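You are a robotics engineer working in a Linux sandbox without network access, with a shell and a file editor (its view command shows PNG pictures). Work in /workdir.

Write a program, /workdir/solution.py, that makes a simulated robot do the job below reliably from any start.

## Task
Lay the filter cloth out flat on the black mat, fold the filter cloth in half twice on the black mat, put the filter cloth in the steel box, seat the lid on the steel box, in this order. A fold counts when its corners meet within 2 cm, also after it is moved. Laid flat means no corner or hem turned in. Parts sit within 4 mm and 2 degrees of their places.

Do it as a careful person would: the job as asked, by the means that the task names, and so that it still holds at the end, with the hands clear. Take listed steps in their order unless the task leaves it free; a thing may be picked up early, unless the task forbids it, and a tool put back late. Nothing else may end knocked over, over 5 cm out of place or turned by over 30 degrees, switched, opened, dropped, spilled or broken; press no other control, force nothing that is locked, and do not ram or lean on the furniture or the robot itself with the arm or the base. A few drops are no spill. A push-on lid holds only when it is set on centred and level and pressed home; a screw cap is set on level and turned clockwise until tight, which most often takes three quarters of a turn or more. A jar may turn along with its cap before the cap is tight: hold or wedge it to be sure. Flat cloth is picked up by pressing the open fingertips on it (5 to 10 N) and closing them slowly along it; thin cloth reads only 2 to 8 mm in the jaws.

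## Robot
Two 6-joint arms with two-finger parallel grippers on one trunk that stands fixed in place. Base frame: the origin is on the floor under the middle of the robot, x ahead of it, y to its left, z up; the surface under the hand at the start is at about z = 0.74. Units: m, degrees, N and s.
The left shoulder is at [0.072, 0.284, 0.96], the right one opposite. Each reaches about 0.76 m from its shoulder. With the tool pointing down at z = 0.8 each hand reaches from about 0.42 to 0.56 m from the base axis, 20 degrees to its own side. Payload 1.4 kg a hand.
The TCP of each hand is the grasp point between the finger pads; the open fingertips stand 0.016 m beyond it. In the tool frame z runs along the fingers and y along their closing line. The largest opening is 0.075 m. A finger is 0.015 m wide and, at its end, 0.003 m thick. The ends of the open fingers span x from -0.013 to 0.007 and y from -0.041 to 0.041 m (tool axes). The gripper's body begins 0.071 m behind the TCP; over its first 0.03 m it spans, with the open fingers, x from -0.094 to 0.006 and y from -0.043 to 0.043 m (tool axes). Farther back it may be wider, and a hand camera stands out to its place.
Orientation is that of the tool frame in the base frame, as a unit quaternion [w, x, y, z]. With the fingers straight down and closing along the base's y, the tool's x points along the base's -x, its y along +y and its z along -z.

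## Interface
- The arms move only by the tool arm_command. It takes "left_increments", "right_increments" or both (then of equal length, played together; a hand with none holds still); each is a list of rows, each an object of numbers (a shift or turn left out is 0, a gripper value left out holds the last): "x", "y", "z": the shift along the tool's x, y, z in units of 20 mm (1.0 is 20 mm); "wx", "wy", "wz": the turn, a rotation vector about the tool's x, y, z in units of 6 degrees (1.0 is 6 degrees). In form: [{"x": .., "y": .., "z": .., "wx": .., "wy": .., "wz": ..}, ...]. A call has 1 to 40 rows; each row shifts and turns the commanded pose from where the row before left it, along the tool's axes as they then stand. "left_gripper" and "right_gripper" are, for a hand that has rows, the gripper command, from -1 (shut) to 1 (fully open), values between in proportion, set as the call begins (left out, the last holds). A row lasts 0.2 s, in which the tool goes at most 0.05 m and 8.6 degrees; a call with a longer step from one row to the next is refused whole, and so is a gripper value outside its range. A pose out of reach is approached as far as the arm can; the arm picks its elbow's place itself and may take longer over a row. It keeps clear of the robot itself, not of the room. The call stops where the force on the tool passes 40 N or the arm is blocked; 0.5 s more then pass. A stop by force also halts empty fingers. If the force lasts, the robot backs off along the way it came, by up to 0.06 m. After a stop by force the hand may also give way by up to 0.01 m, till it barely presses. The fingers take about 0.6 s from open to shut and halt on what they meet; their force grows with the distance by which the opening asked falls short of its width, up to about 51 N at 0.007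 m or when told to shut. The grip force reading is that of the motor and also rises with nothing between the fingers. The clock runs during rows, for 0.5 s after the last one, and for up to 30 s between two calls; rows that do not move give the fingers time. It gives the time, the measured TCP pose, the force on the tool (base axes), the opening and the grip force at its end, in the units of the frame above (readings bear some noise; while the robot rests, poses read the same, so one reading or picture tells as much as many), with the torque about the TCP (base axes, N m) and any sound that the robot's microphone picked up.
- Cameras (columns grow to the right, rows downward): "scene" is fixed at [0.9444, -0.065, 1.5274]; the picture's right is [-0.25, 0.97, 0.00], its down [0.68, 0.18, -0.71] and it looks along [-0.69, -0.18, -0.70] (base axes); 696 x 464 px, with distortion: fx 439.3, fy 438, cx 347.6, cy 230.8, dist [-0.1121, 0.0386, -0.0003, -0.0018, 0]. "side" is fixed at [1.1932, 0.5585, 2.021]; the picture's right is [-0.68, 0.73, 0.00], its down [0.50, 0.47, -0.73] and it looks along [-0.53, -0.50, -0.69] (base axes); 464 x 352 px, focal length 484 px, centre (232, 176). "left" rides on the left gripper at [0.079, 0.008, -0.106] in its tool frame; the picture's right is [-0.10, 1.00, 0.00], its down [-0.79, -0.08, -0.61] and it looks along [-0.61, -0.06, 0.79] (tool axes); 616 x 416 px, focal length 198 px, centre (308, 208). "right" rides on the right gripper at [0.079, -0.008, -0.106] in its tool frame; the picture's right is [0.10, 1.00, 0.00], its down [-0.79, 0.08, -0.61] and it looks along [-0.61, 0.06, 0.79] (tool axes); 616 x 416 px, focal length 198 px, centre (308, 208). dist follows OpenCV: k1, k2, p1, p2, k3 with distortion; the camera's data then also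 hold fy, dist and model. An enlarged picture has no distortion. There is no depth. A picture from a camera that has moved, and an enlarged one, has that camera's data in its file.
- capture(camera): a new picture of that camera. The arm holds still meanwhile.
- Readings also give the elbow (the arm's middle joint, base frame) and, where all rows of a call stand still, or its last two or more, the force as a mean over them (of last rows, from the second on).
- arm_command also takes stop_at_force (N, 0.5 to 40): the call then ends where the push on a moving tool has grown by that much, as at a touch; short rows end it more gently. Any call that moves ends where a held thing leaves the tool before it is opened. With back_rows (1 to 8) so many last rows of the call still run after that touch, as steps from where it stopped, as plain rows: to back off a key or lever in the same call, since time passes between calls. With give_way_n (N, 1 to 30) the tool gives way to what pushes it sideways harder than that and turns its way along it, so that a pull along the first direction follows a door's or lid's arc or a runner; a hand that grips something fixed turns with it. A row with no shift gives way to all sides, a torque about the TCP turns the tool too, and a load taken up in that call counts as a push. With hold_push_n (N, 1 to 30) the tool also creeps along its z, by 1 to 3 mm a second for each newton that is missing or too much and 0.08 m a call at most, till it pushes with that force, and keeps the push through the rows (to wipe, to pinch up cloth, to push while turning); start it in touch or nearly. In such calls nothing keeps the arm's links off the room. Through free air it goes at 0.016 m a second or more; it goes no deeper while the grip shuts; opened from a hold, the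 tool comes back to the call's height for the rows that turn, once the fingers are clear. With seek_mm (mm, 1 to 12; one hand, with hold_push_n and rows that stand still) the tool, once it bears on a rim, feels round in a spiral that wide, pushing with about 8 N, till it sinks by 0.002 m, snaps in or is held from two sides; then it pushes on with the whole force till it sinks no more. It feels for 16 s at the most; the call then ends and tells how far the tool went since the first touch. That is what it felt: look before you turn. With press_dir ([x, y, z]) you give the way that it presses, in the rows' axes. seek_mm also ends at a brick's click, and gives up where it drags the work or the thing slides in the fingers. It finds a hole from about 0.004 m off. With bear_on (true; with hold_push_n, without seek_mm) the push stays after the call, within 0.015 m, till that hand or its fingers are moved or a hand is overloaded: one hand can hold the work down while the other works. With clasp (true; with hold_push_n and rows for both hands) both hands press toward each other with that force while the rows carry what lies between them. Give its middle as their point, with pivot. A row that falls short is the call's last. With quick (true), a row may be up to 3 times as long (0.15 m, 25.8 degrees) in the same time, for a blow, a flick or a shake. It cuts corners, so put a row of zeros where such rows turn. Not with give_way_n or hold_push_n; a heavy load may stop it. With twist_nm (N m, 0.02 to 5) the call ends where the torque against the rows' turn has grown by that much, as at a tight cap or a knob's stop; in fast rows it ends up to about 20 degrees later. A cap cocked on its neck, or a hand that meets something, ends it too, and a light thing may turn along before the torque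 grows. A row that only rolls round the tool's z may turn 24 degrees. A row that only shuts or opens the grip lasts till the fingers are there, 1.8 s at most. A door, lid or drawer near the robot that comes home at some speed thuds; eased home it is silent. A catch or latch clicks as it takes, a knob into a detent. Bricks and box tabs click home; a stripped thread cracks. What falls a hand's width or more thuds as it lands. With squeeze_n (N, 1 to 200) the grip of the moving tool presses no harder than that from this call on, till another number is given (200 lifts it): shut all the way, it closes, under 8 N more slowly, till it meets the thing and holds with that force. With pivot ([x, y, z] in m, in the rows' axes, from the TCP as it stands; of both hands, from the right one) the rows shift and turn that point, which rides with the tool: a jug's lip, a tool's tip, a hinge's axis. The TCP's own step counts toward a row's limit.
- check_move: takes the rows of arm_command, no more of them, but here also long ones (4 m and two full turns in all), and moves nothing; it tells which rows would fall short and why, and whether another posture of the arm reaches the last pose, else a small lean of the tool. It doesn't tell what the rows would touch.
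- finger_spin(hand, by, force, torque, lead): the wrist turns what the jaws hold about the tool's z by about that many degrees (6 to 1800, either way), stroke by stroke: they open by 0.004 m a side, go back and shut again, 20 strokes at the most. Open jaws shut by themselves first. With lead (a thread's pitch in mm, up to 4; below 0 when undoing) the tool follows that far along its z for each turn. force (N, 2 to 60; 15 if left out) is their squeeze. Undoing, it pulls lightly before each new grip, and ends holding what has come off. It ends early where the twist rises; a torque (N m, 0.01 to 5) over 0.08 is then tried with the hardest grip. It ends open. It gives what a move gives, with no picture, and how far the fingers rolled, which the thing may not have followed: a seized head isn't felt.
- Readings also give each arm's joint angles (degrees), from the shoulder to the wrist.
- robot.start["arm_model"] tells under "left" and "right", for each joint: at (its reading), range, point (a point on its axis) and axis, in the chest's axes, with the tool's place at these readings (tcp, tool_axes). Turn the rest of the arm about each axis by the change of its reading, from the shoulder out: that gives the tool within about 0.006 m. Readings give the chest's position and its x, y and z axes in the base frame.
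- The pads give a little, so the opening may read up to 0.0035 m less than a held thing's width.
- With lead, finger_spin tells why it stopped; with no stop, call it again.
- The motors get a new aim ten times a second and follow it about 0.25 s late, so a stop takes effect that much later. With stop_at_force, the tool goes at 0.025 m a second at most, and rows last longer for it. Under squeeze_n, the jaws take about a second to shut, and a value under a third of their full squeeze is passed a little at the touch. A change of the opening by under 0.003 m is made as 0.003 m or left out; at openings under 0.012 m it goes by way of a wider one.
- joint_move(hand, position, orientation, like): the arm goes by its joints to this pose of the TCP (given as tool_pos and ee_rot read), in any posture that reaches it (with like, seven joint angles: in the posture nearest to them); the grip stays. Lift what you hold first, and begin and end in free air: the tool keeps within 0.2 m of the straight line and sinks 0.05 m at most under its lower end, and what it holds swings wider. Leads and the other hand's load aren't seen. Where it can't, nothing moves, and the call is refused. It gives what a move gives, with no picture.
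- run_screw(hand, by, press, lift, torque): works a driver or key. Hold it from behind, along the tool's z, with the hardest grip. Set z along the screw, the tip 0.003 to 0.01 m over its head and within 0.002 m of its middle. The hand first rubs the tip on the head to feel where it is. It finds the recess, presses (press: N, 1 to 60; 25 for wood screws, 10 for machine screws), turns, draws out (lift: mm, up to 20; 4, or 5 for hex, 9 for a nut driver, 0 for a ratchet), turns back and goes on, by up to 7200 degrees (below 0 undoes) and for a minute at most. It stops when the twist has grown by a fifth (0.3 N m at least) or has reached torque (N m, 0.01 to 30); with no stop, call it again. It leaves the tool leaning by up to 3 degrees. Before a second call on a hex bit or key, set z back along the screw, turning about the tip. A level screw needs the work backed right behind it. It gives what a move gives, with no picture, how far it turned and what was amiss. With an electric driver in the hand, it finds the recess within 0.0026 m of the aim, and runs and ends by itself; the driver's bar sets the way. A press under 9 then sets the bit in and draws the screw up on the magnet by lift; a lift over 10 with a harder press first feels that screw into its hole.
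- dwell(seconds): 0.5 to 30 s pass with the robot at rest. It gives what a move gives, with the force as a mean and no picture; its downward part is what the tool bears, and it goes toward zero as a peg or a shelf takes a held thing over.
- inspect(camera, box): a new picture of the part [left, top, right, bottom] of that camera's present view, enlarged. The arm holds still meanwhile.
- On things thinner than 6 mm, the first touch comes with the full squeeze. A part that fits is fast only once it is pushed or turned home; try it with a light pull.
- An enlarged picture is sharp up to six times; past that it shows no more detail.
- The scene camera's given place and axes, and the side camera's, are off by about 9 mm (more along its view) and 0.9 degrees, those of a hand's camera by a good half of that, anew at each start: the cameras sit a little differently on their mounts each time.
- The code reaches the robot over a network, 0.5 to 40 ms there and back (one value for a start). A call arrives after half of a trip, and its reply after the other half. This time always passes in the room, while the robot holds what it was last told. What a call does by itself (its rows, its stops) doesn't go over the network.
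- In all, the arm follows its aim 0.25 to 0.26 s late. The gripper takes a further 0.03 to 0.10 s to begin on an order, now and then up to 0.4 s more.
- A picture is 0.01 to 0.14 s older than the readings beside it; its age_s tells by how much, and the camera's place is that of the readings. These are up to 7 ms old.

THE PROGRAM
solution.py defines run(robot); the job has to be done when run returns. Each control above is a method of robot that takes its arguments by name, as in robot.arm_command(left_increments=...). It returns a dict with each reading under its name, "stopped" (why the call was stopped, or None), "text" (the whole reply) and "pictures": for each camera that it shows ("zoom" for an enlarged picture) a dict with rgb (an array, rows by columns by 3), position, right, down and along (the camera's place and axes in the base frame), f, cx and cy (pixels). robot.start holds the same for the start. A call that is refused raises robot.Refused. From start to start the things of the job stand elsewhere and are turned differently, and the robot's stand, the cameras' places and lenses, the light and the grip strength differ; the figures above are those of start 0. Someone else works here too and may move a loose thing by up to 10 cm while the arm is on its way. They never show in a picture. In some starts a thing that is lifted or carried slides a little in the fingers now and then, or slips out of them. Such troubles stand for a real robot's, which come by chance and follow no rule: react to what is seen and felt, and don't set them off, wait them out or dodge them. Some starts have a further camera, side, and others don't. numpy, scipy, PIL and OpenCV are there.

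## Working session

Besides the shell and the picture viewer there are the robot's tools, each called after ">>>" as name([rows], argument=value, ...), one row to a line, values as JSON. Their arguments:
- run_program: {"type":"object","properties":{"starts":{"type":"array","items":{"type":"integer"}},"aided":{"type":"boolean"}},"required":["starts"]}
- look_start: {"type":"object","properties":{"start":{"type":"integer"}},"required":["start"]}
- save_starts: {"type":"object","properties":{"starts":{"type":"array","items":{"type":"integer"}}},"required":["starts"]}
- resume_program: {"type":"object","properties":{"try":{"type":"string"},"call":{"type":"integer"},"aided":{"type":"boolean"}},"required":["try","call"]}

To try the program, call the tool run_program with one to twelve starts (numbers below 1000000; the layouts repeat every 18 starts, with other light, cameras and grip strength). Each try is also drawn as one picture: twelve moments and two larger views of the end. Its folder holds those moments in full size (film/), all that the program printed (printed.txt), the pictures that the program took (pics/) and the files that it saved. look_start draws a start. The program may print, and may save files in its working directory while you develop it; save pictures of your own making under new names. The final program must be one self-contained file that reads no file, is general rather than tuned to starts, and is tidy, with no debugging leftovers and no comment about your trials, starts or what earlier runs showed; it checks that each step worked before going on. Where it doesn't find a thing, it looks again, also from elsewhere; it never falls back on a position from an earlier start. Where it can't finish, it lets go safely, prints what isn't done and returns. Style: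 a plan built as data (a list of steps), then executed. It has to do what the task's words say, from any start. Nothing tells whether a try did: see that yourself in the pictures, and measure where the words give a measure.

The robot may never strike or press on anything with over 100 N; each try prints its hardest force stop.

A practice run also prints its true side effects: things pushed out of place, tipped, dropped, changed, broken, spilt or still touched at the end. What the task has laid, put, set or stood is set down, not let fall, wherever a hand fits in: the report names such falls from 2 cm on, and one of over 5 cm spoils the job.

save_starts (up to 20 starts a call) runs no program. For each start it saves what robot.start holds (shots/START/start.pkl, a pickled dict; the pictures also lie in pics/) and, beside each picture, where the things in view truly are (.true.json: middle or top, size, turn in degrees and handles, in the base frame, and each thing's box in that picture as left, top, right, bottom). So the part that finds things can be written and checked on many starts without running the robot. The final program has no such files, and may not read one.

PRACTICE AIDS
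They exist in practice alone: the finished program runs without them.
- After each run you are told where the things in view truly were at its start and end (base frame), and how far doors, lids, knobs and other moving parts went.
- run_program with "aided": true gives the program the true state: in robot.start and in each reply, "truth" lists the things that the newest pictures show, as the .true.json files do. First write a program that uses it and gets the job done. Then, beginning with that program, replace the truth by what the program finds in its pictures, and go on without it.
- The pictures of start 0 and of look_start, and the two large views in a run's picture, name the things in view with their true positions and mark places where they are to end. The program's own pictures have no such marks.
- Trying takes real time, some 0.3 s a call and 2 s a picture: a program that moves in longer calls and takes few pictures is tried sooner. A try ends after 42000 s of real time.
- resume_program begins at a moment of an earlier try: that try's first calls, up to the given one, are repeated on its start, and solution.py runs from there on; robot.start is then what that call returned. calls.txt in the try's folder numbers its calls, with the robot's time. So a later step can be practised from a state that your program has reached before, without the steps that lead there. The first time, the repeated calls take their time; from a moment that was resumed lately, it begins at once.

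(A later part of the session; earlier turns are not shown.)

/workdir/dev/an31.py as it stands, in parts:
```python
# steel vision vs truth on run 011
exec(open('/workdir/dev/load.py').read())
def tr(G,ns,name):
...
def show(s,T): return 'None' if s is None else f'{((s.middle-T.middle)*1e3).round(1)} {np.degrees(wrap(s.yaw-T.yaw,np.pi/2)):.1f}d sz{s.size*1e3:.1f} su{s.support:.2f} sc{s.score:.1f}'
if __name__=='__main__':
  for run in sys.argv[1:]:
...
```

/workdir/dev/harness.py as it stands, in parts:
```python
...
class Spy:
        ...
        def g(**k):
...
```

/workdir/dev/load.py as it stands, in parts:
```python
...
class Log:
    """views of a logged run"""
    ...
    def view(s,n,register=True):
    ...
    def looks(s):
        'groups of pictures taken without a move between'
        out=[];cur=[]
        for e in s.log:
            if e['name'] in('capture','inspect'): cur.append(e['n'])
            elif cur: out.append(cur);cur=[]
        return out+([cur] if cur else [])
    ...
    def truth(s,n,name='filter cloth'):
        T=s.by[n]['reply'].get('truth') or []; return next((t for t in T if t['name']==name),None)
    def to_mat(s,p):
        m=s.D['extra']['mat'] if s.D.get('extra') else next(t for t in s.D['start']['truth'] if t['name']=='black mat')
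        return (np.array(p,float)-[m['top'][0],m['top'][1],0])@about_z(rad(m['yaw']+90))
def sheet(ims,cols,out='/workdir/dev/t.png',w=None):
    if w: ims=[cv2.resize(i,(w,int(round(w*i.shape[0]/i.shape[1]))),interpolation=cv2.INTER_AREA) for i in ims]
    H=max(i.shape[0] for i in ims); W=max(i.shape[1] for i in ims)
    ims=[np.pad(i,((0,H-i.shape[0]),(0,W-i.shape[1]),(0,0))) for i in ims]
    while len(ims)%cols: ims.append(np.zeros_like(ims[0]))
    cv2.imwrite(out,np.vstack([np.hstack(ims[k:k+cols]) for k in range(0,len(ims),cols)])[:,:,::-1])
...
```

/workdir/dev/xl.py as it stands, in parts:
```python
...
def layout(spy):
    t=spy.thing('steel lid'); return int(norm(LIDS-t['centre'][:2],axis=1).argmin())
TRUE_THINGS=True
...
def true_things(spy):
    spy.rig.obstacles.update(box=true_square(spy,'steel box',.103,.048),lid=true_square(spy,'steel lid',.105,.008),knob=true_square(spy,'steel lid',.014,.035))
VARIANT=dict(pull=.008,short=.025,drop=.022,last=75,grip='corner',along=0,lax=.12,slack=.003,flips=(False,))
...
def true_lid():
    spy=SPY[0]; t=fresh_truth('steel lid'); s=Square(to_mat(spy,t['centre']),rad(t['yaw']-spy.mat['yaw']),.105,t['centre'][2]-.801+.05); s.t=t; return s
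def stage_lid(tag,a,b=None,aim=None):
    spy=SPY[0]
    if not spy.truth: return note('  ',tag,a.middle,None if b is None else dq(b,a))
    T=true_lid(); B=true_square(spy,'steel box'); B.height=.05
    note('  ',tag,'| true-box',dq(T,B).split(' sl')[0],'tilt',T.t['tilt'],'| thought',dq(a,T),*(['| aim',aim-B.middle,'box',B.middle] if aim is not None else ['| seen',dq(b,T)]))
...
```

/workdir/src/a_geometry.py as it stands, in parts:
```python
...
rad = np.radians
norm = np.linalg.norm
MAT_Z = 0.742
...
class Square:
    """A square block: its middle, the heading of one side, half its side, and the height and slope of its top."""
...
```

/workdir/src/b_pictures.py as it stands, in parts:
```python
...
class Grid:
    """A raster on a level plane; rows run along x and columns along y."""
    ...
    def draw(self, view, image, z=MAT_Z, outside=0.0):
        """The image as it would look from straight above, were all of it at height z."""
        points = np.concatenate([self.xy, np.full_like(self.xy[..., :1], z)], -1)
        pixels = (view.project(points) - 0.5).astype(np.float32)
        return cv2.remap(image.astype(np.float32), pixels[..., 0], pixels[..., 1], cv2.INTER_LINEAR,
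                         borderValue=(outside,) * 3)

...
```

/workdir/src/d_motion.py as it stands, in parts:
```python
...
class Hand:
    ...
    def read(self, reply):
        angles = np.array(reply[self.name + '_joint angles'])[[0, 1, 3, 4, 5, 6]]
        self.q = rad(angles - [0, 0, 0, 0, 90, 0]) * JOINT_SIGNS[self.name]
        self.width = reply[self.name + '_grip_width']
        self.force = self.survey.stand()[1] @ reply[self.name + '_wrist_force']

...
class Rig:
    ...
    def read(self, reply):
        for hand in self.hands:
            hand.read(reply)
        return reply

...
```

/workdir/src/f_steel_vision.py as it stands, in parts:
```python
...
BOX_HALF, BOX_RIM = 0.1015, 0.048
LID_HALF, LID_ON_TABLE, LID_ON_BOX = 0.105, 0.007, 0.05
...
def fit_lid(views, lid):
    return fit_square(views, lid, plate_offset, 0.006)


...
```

View /workdir/dev/t.png

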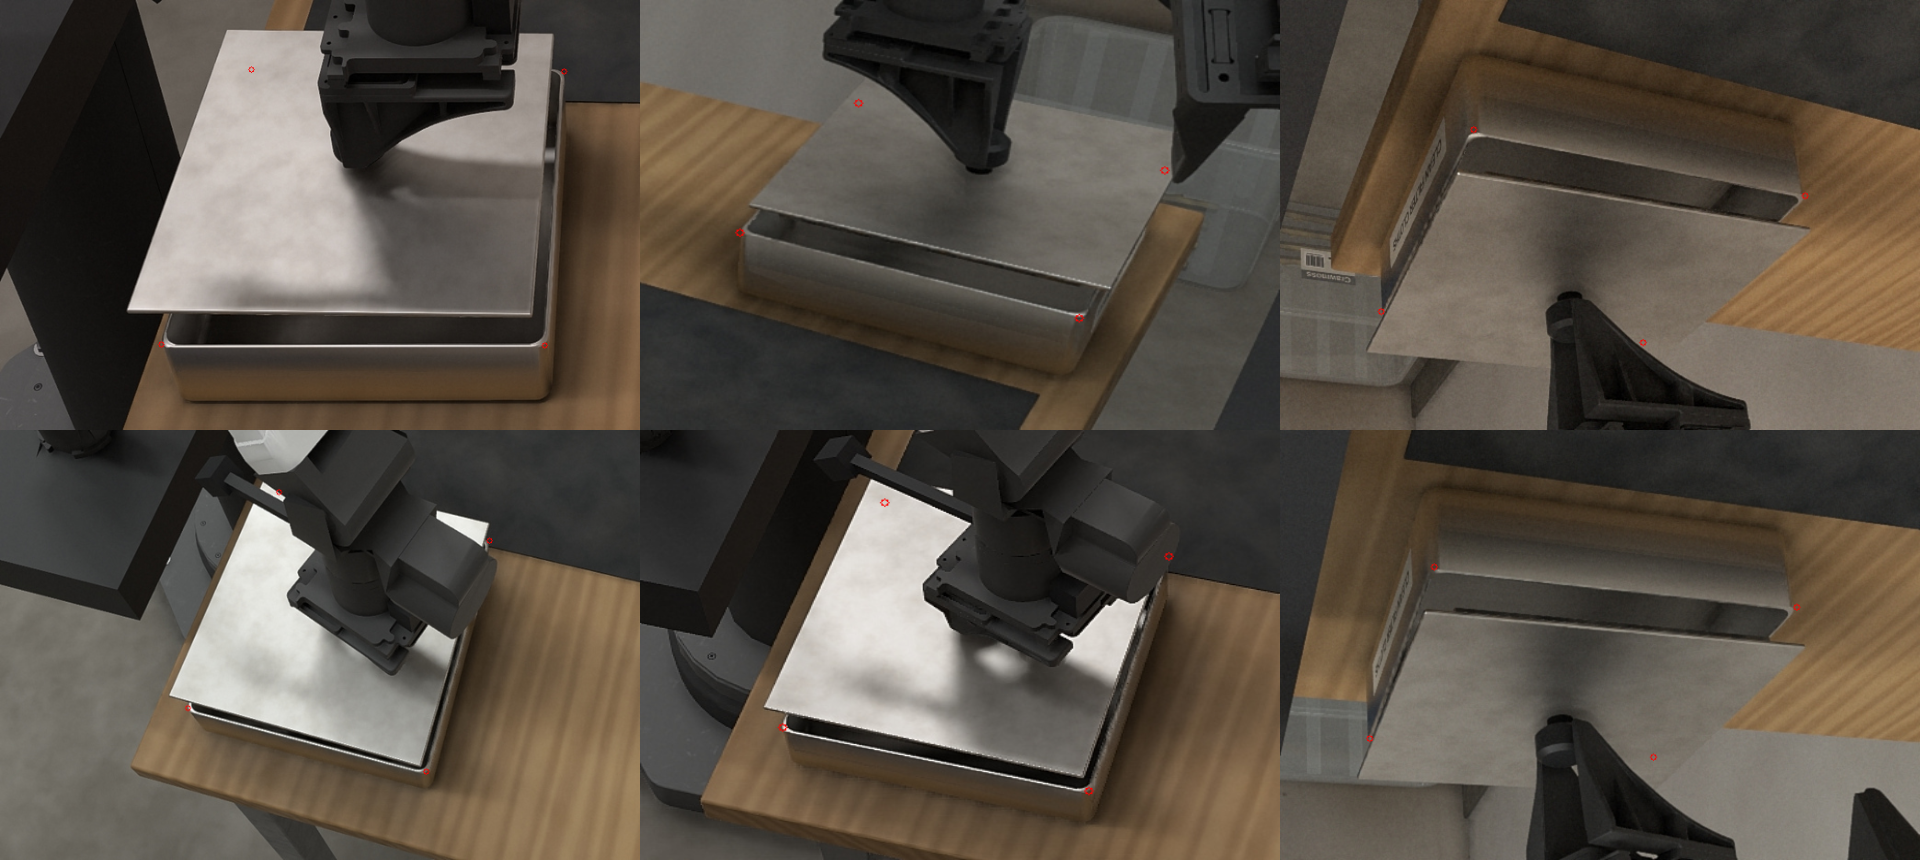

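```bash
cd /workdir && sed -i 's/^LID_HALF, LID_ON_TABLE, LID_ON_BOX = .*/LID_HALF, LID_ON_TABLE, LID_ON_BOX = 0.105, 0.008, 0.0515/; s/^KNOB_RADIUS, KNOB_MIDDLE, KNOB_TOP = .*/KNOB_RADIUS, KNOB_MIDDLE, KNOB_TOP = 0.016, 0.018, 0.026/' src/f_steel_vision.py && sed -i 's/-.801+.05)/-.801+.0515)/; s/B.height=.05$/B.height=.0515/' dev/xl.py && cat > dev/an33.py <<'P'
# END looks of a lid run -> pickle of (name, views, true lid, true box)
exec(open('/workdir/dev/load.py').read())
import re
def note(*a): pass
def ends(run):
    for f in sorted(glob.glob(f'/workdir/runs/{run}_start*/notes.txt')):
        name=f.split('/')[-2]; G=Log(name); m=G.D['extra']['mat']
        for l in open(f):
            if ' END ' in l:
                n=int(l[1:].split()[0]); ns=next(x for x in G.looks() if n in x)
                def T(nm,half):
                    t=next(t for k in range(n,0,-1) for t in [G.truth(k,nm)] if t); s=Square(G.to_mat(t['centre']),rad(t['yaw']-m['yaw']),half,t['centre'][2]-.801+LID_ON_BOX); return s
                yield f'{name[9:]}:{n}',[G.view(k) for k in ns if k<=n and G.by[k]['name']=='inspect'][:4],T('steel lid',LID_HALF),T('steel box',BOX_HALF)
if __name__=='__main__':
    ims=[]
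    for name,V,L,B in ends(sys.argv[1]):
        if name.startswith('0:'): continue
        v=V[-1]; S=fit_lid(V,L) or L; g=Grid(S.middle-.13,S.middle+.13,.0009); im=np.ascontiguousarray(np.uint8(g.draw(v,v.rgb,MAT_Z+S.height)))
        d=(L.middle-B.middle)*1e3; cv2.putText(im,f'{name} {d[0]:.0f},{d[1]:.0f} z{(L.height-LID_ON_BOX)*1e3:.0f}',(45,90),0,.6,(255,0,0),2); ims.append((norm(d),im))
    ims=[i for _,i in sorted(ims,key=lambda x:-x[0])]; sheet(ims[:12]+ims[12::4][:12],6)
P
python3 dev/an33.py 017
```

```text
(no output)
```

View /workdir/dev/t.png

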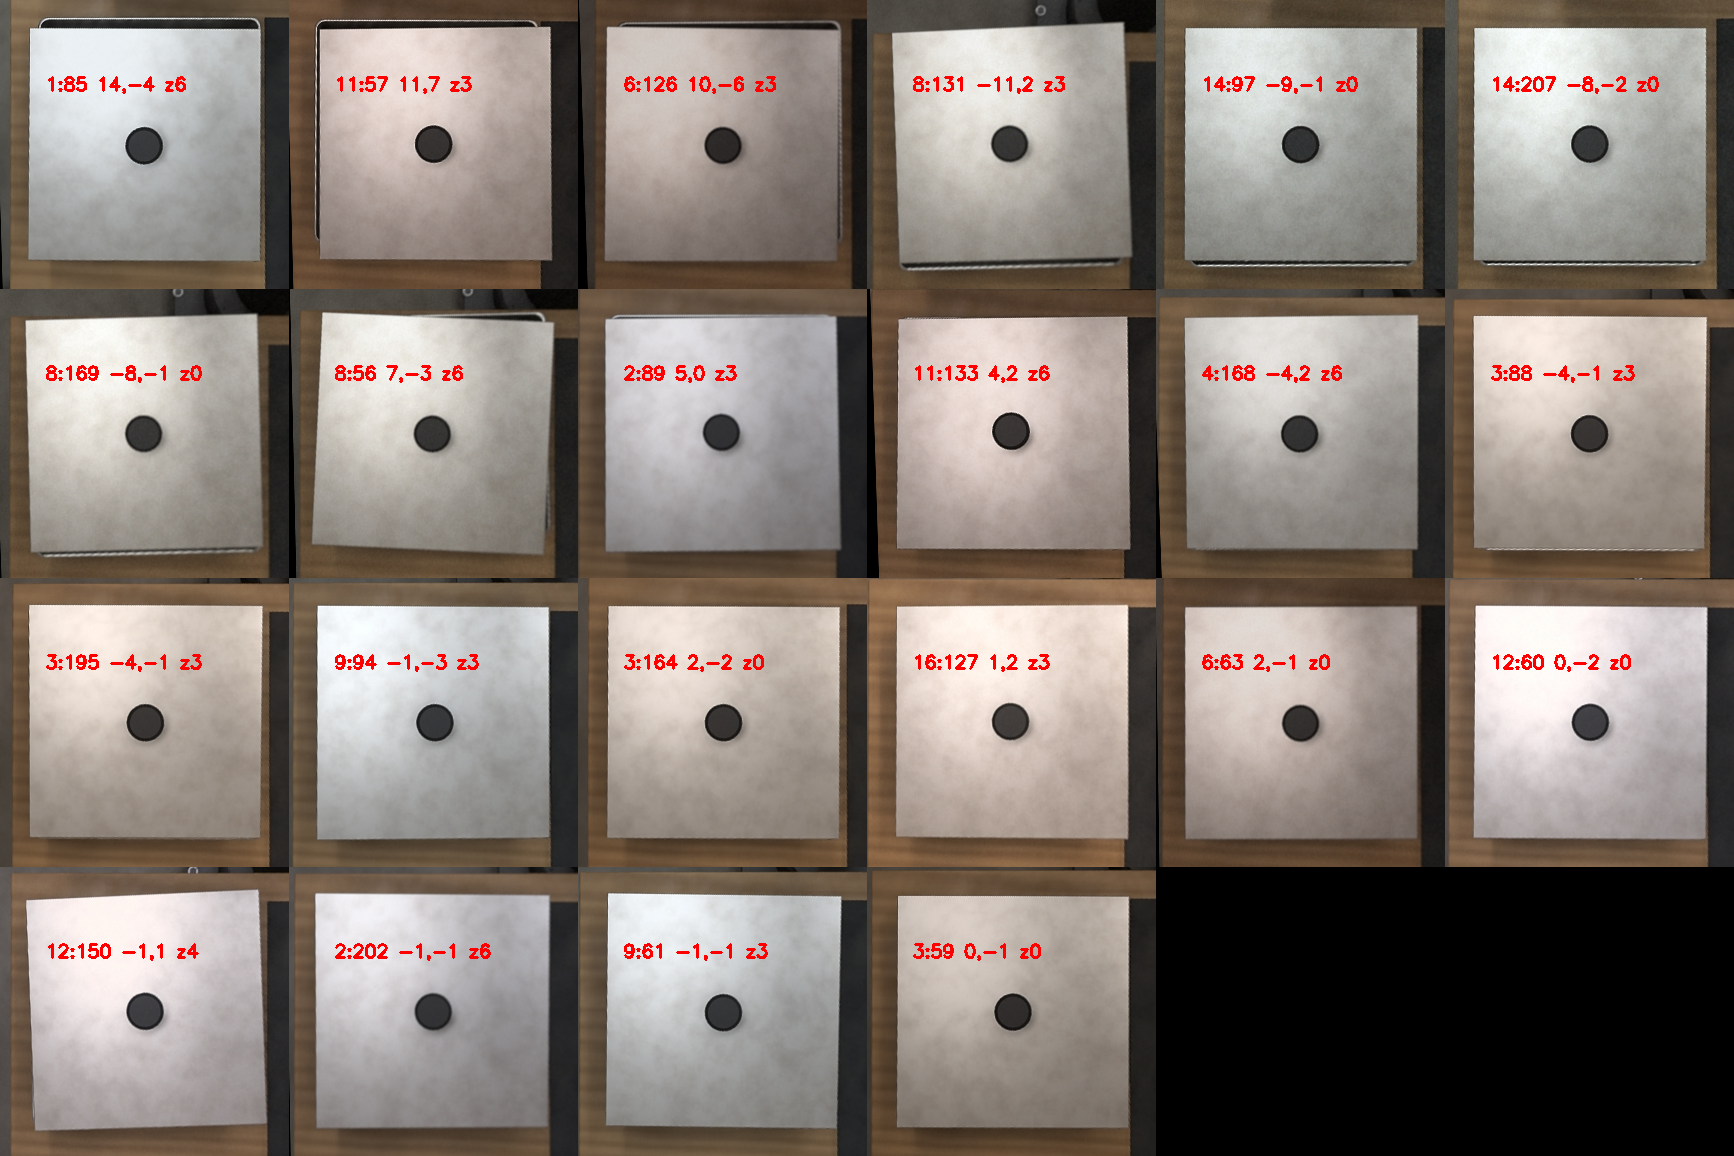

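```bash
cd /workdir; wc -l src/*.py dev/*.py; cat dev/build.py
```

```text
   145 src/a_geometry.py
   173 src/b_pictures.py
   167 src/c_survey.py
   359 src/d_motion.py
    53 src/e_setup.py
   136 src/f_cloth_vision.py
   156 src/f_steel_vision.py
   196 src/g_cloth_hands.py
   242 src/h_cloth_steps.py
    66 src/i_box.py
   132 src/j_lid.py
    22 dev/an1.py
    15 dev/an10.py
    16 dev/an11.py
    23 dev/an12.py
    11 dev/an13.py
    17 dev/an14.py
    10 dev/an15.py
     8 dev/an16.py
    27 dev/an17.py
    11 dev/an18.py
    14 dev/an19.py
    11 dev/an2.py
     9 dev/an20.py
     8 dev/an21.py
    27 dev/an22.py
    14 dev/an23.py
    13 dev/an24.py
    18 dev/an25.py
    15 dev/an26.py
    13 dev/an27.py
    11 dev/an28.py
    10 dev/an29.py
    14 dev/an3.py
    14 dev/an30.py
    12 dev/an31.py
    13 dev/an32.py
    20 dev/an33.py
    56 dev/an4.py
    47 dev/an5.py
    27 dev/an6.py
    43 dev/an7.py
    20 dev/an8.py
     6 dev/an9.py
    21 dev/base0.py
    20 dev/build.py
    58 dev/dry.py
    14 dev/fake.py
    83 dev/harness.py
    14 dev/k1.py
    13 dev/k2.py
    13 dev/k3.py
     8 dev/k4.py
    14 dev/k5.py
    33 dev/kin.py
    15 dev/lay.py
    58 dev/load.py
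    15 dev/mont.py
    15 dev/pl.py
    17 dev/pl2.py
     5 dev/q1.py
    32 dev/q2.py
    17 dev/q3.py
    13 dev/q4.py
    12 dev/q5.py
     8 dev/sh.py
    10 dev/sh2.py
    11 dev/tile.py
    16 dev/tk.py
    20 dev/tk2.py
    15 dev/vis0.py
    31 dev/x1.py
    21 dev/x10.py
    47 dev/x2.py
    21 dev/x3.py
    58 dev/x4.py
     4 dev/x5.py
    32 dev/x6.py
    10 dev/x7.py
    52 dev/x8.py
     4 dev/x9.py
    45 dev/xl.py
    59 dev/xp.py
  3374 total
# build.py exp.py [run_dir call]...  -> dev solution ; build.py final -> final solution
import sys,glob,pickle,base64,zlib
src=''.join(open(f).read() for f in sorted(glob.glob('/workdir/src/[a-y]_*.py')))
if sys.argv[1]=='final':
    out=''.join(l for l in (src+open('/workdir/src/z_run.py').read()).splitlines(True) if not l.lstrip().startswith(('note(','stage(')))
else:
    res=None
    if len(sys.argv)>2:
        R=[]
        for run,n in zip(sys.argv[2::2],map(int,sys.argv[3::2])):
            D=pickle.load(open(f'/workdir/runs/{run}/log.pkl','rb'))
            st={k:v for k,v in D['start'].items() if k not in('pictures','text')}; T={t['name']:t for t in st.get('truth') or []}
            for e in D['log']:
                if e['n']<=n: st.update({k:v for k,v in e['reply'].items() if k not in('pictures','text')}); T.update({t['name']:t for t in e['reply'].get('truth') or []})
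            st['truth']=list(T.values())
            if 'mat' not in st: st['mat']=next((t for t in D['start'].get('truth',[]) if t['name']=='black mat'),None)
            R.append((n,D['states'][n],st))
        res=base64.b64encode(zlib.compress(pickle.dumps(R))).decode()
    out=src+open('/workdir/dev/harness.py').read()+f'RESUME={res!r}\n'+open('/workdir/dev/xl.py').read()+open(sys.argv[1]).read()
compile(out,'s','exec');open('/workdir/solution.py','w').write(out)
```

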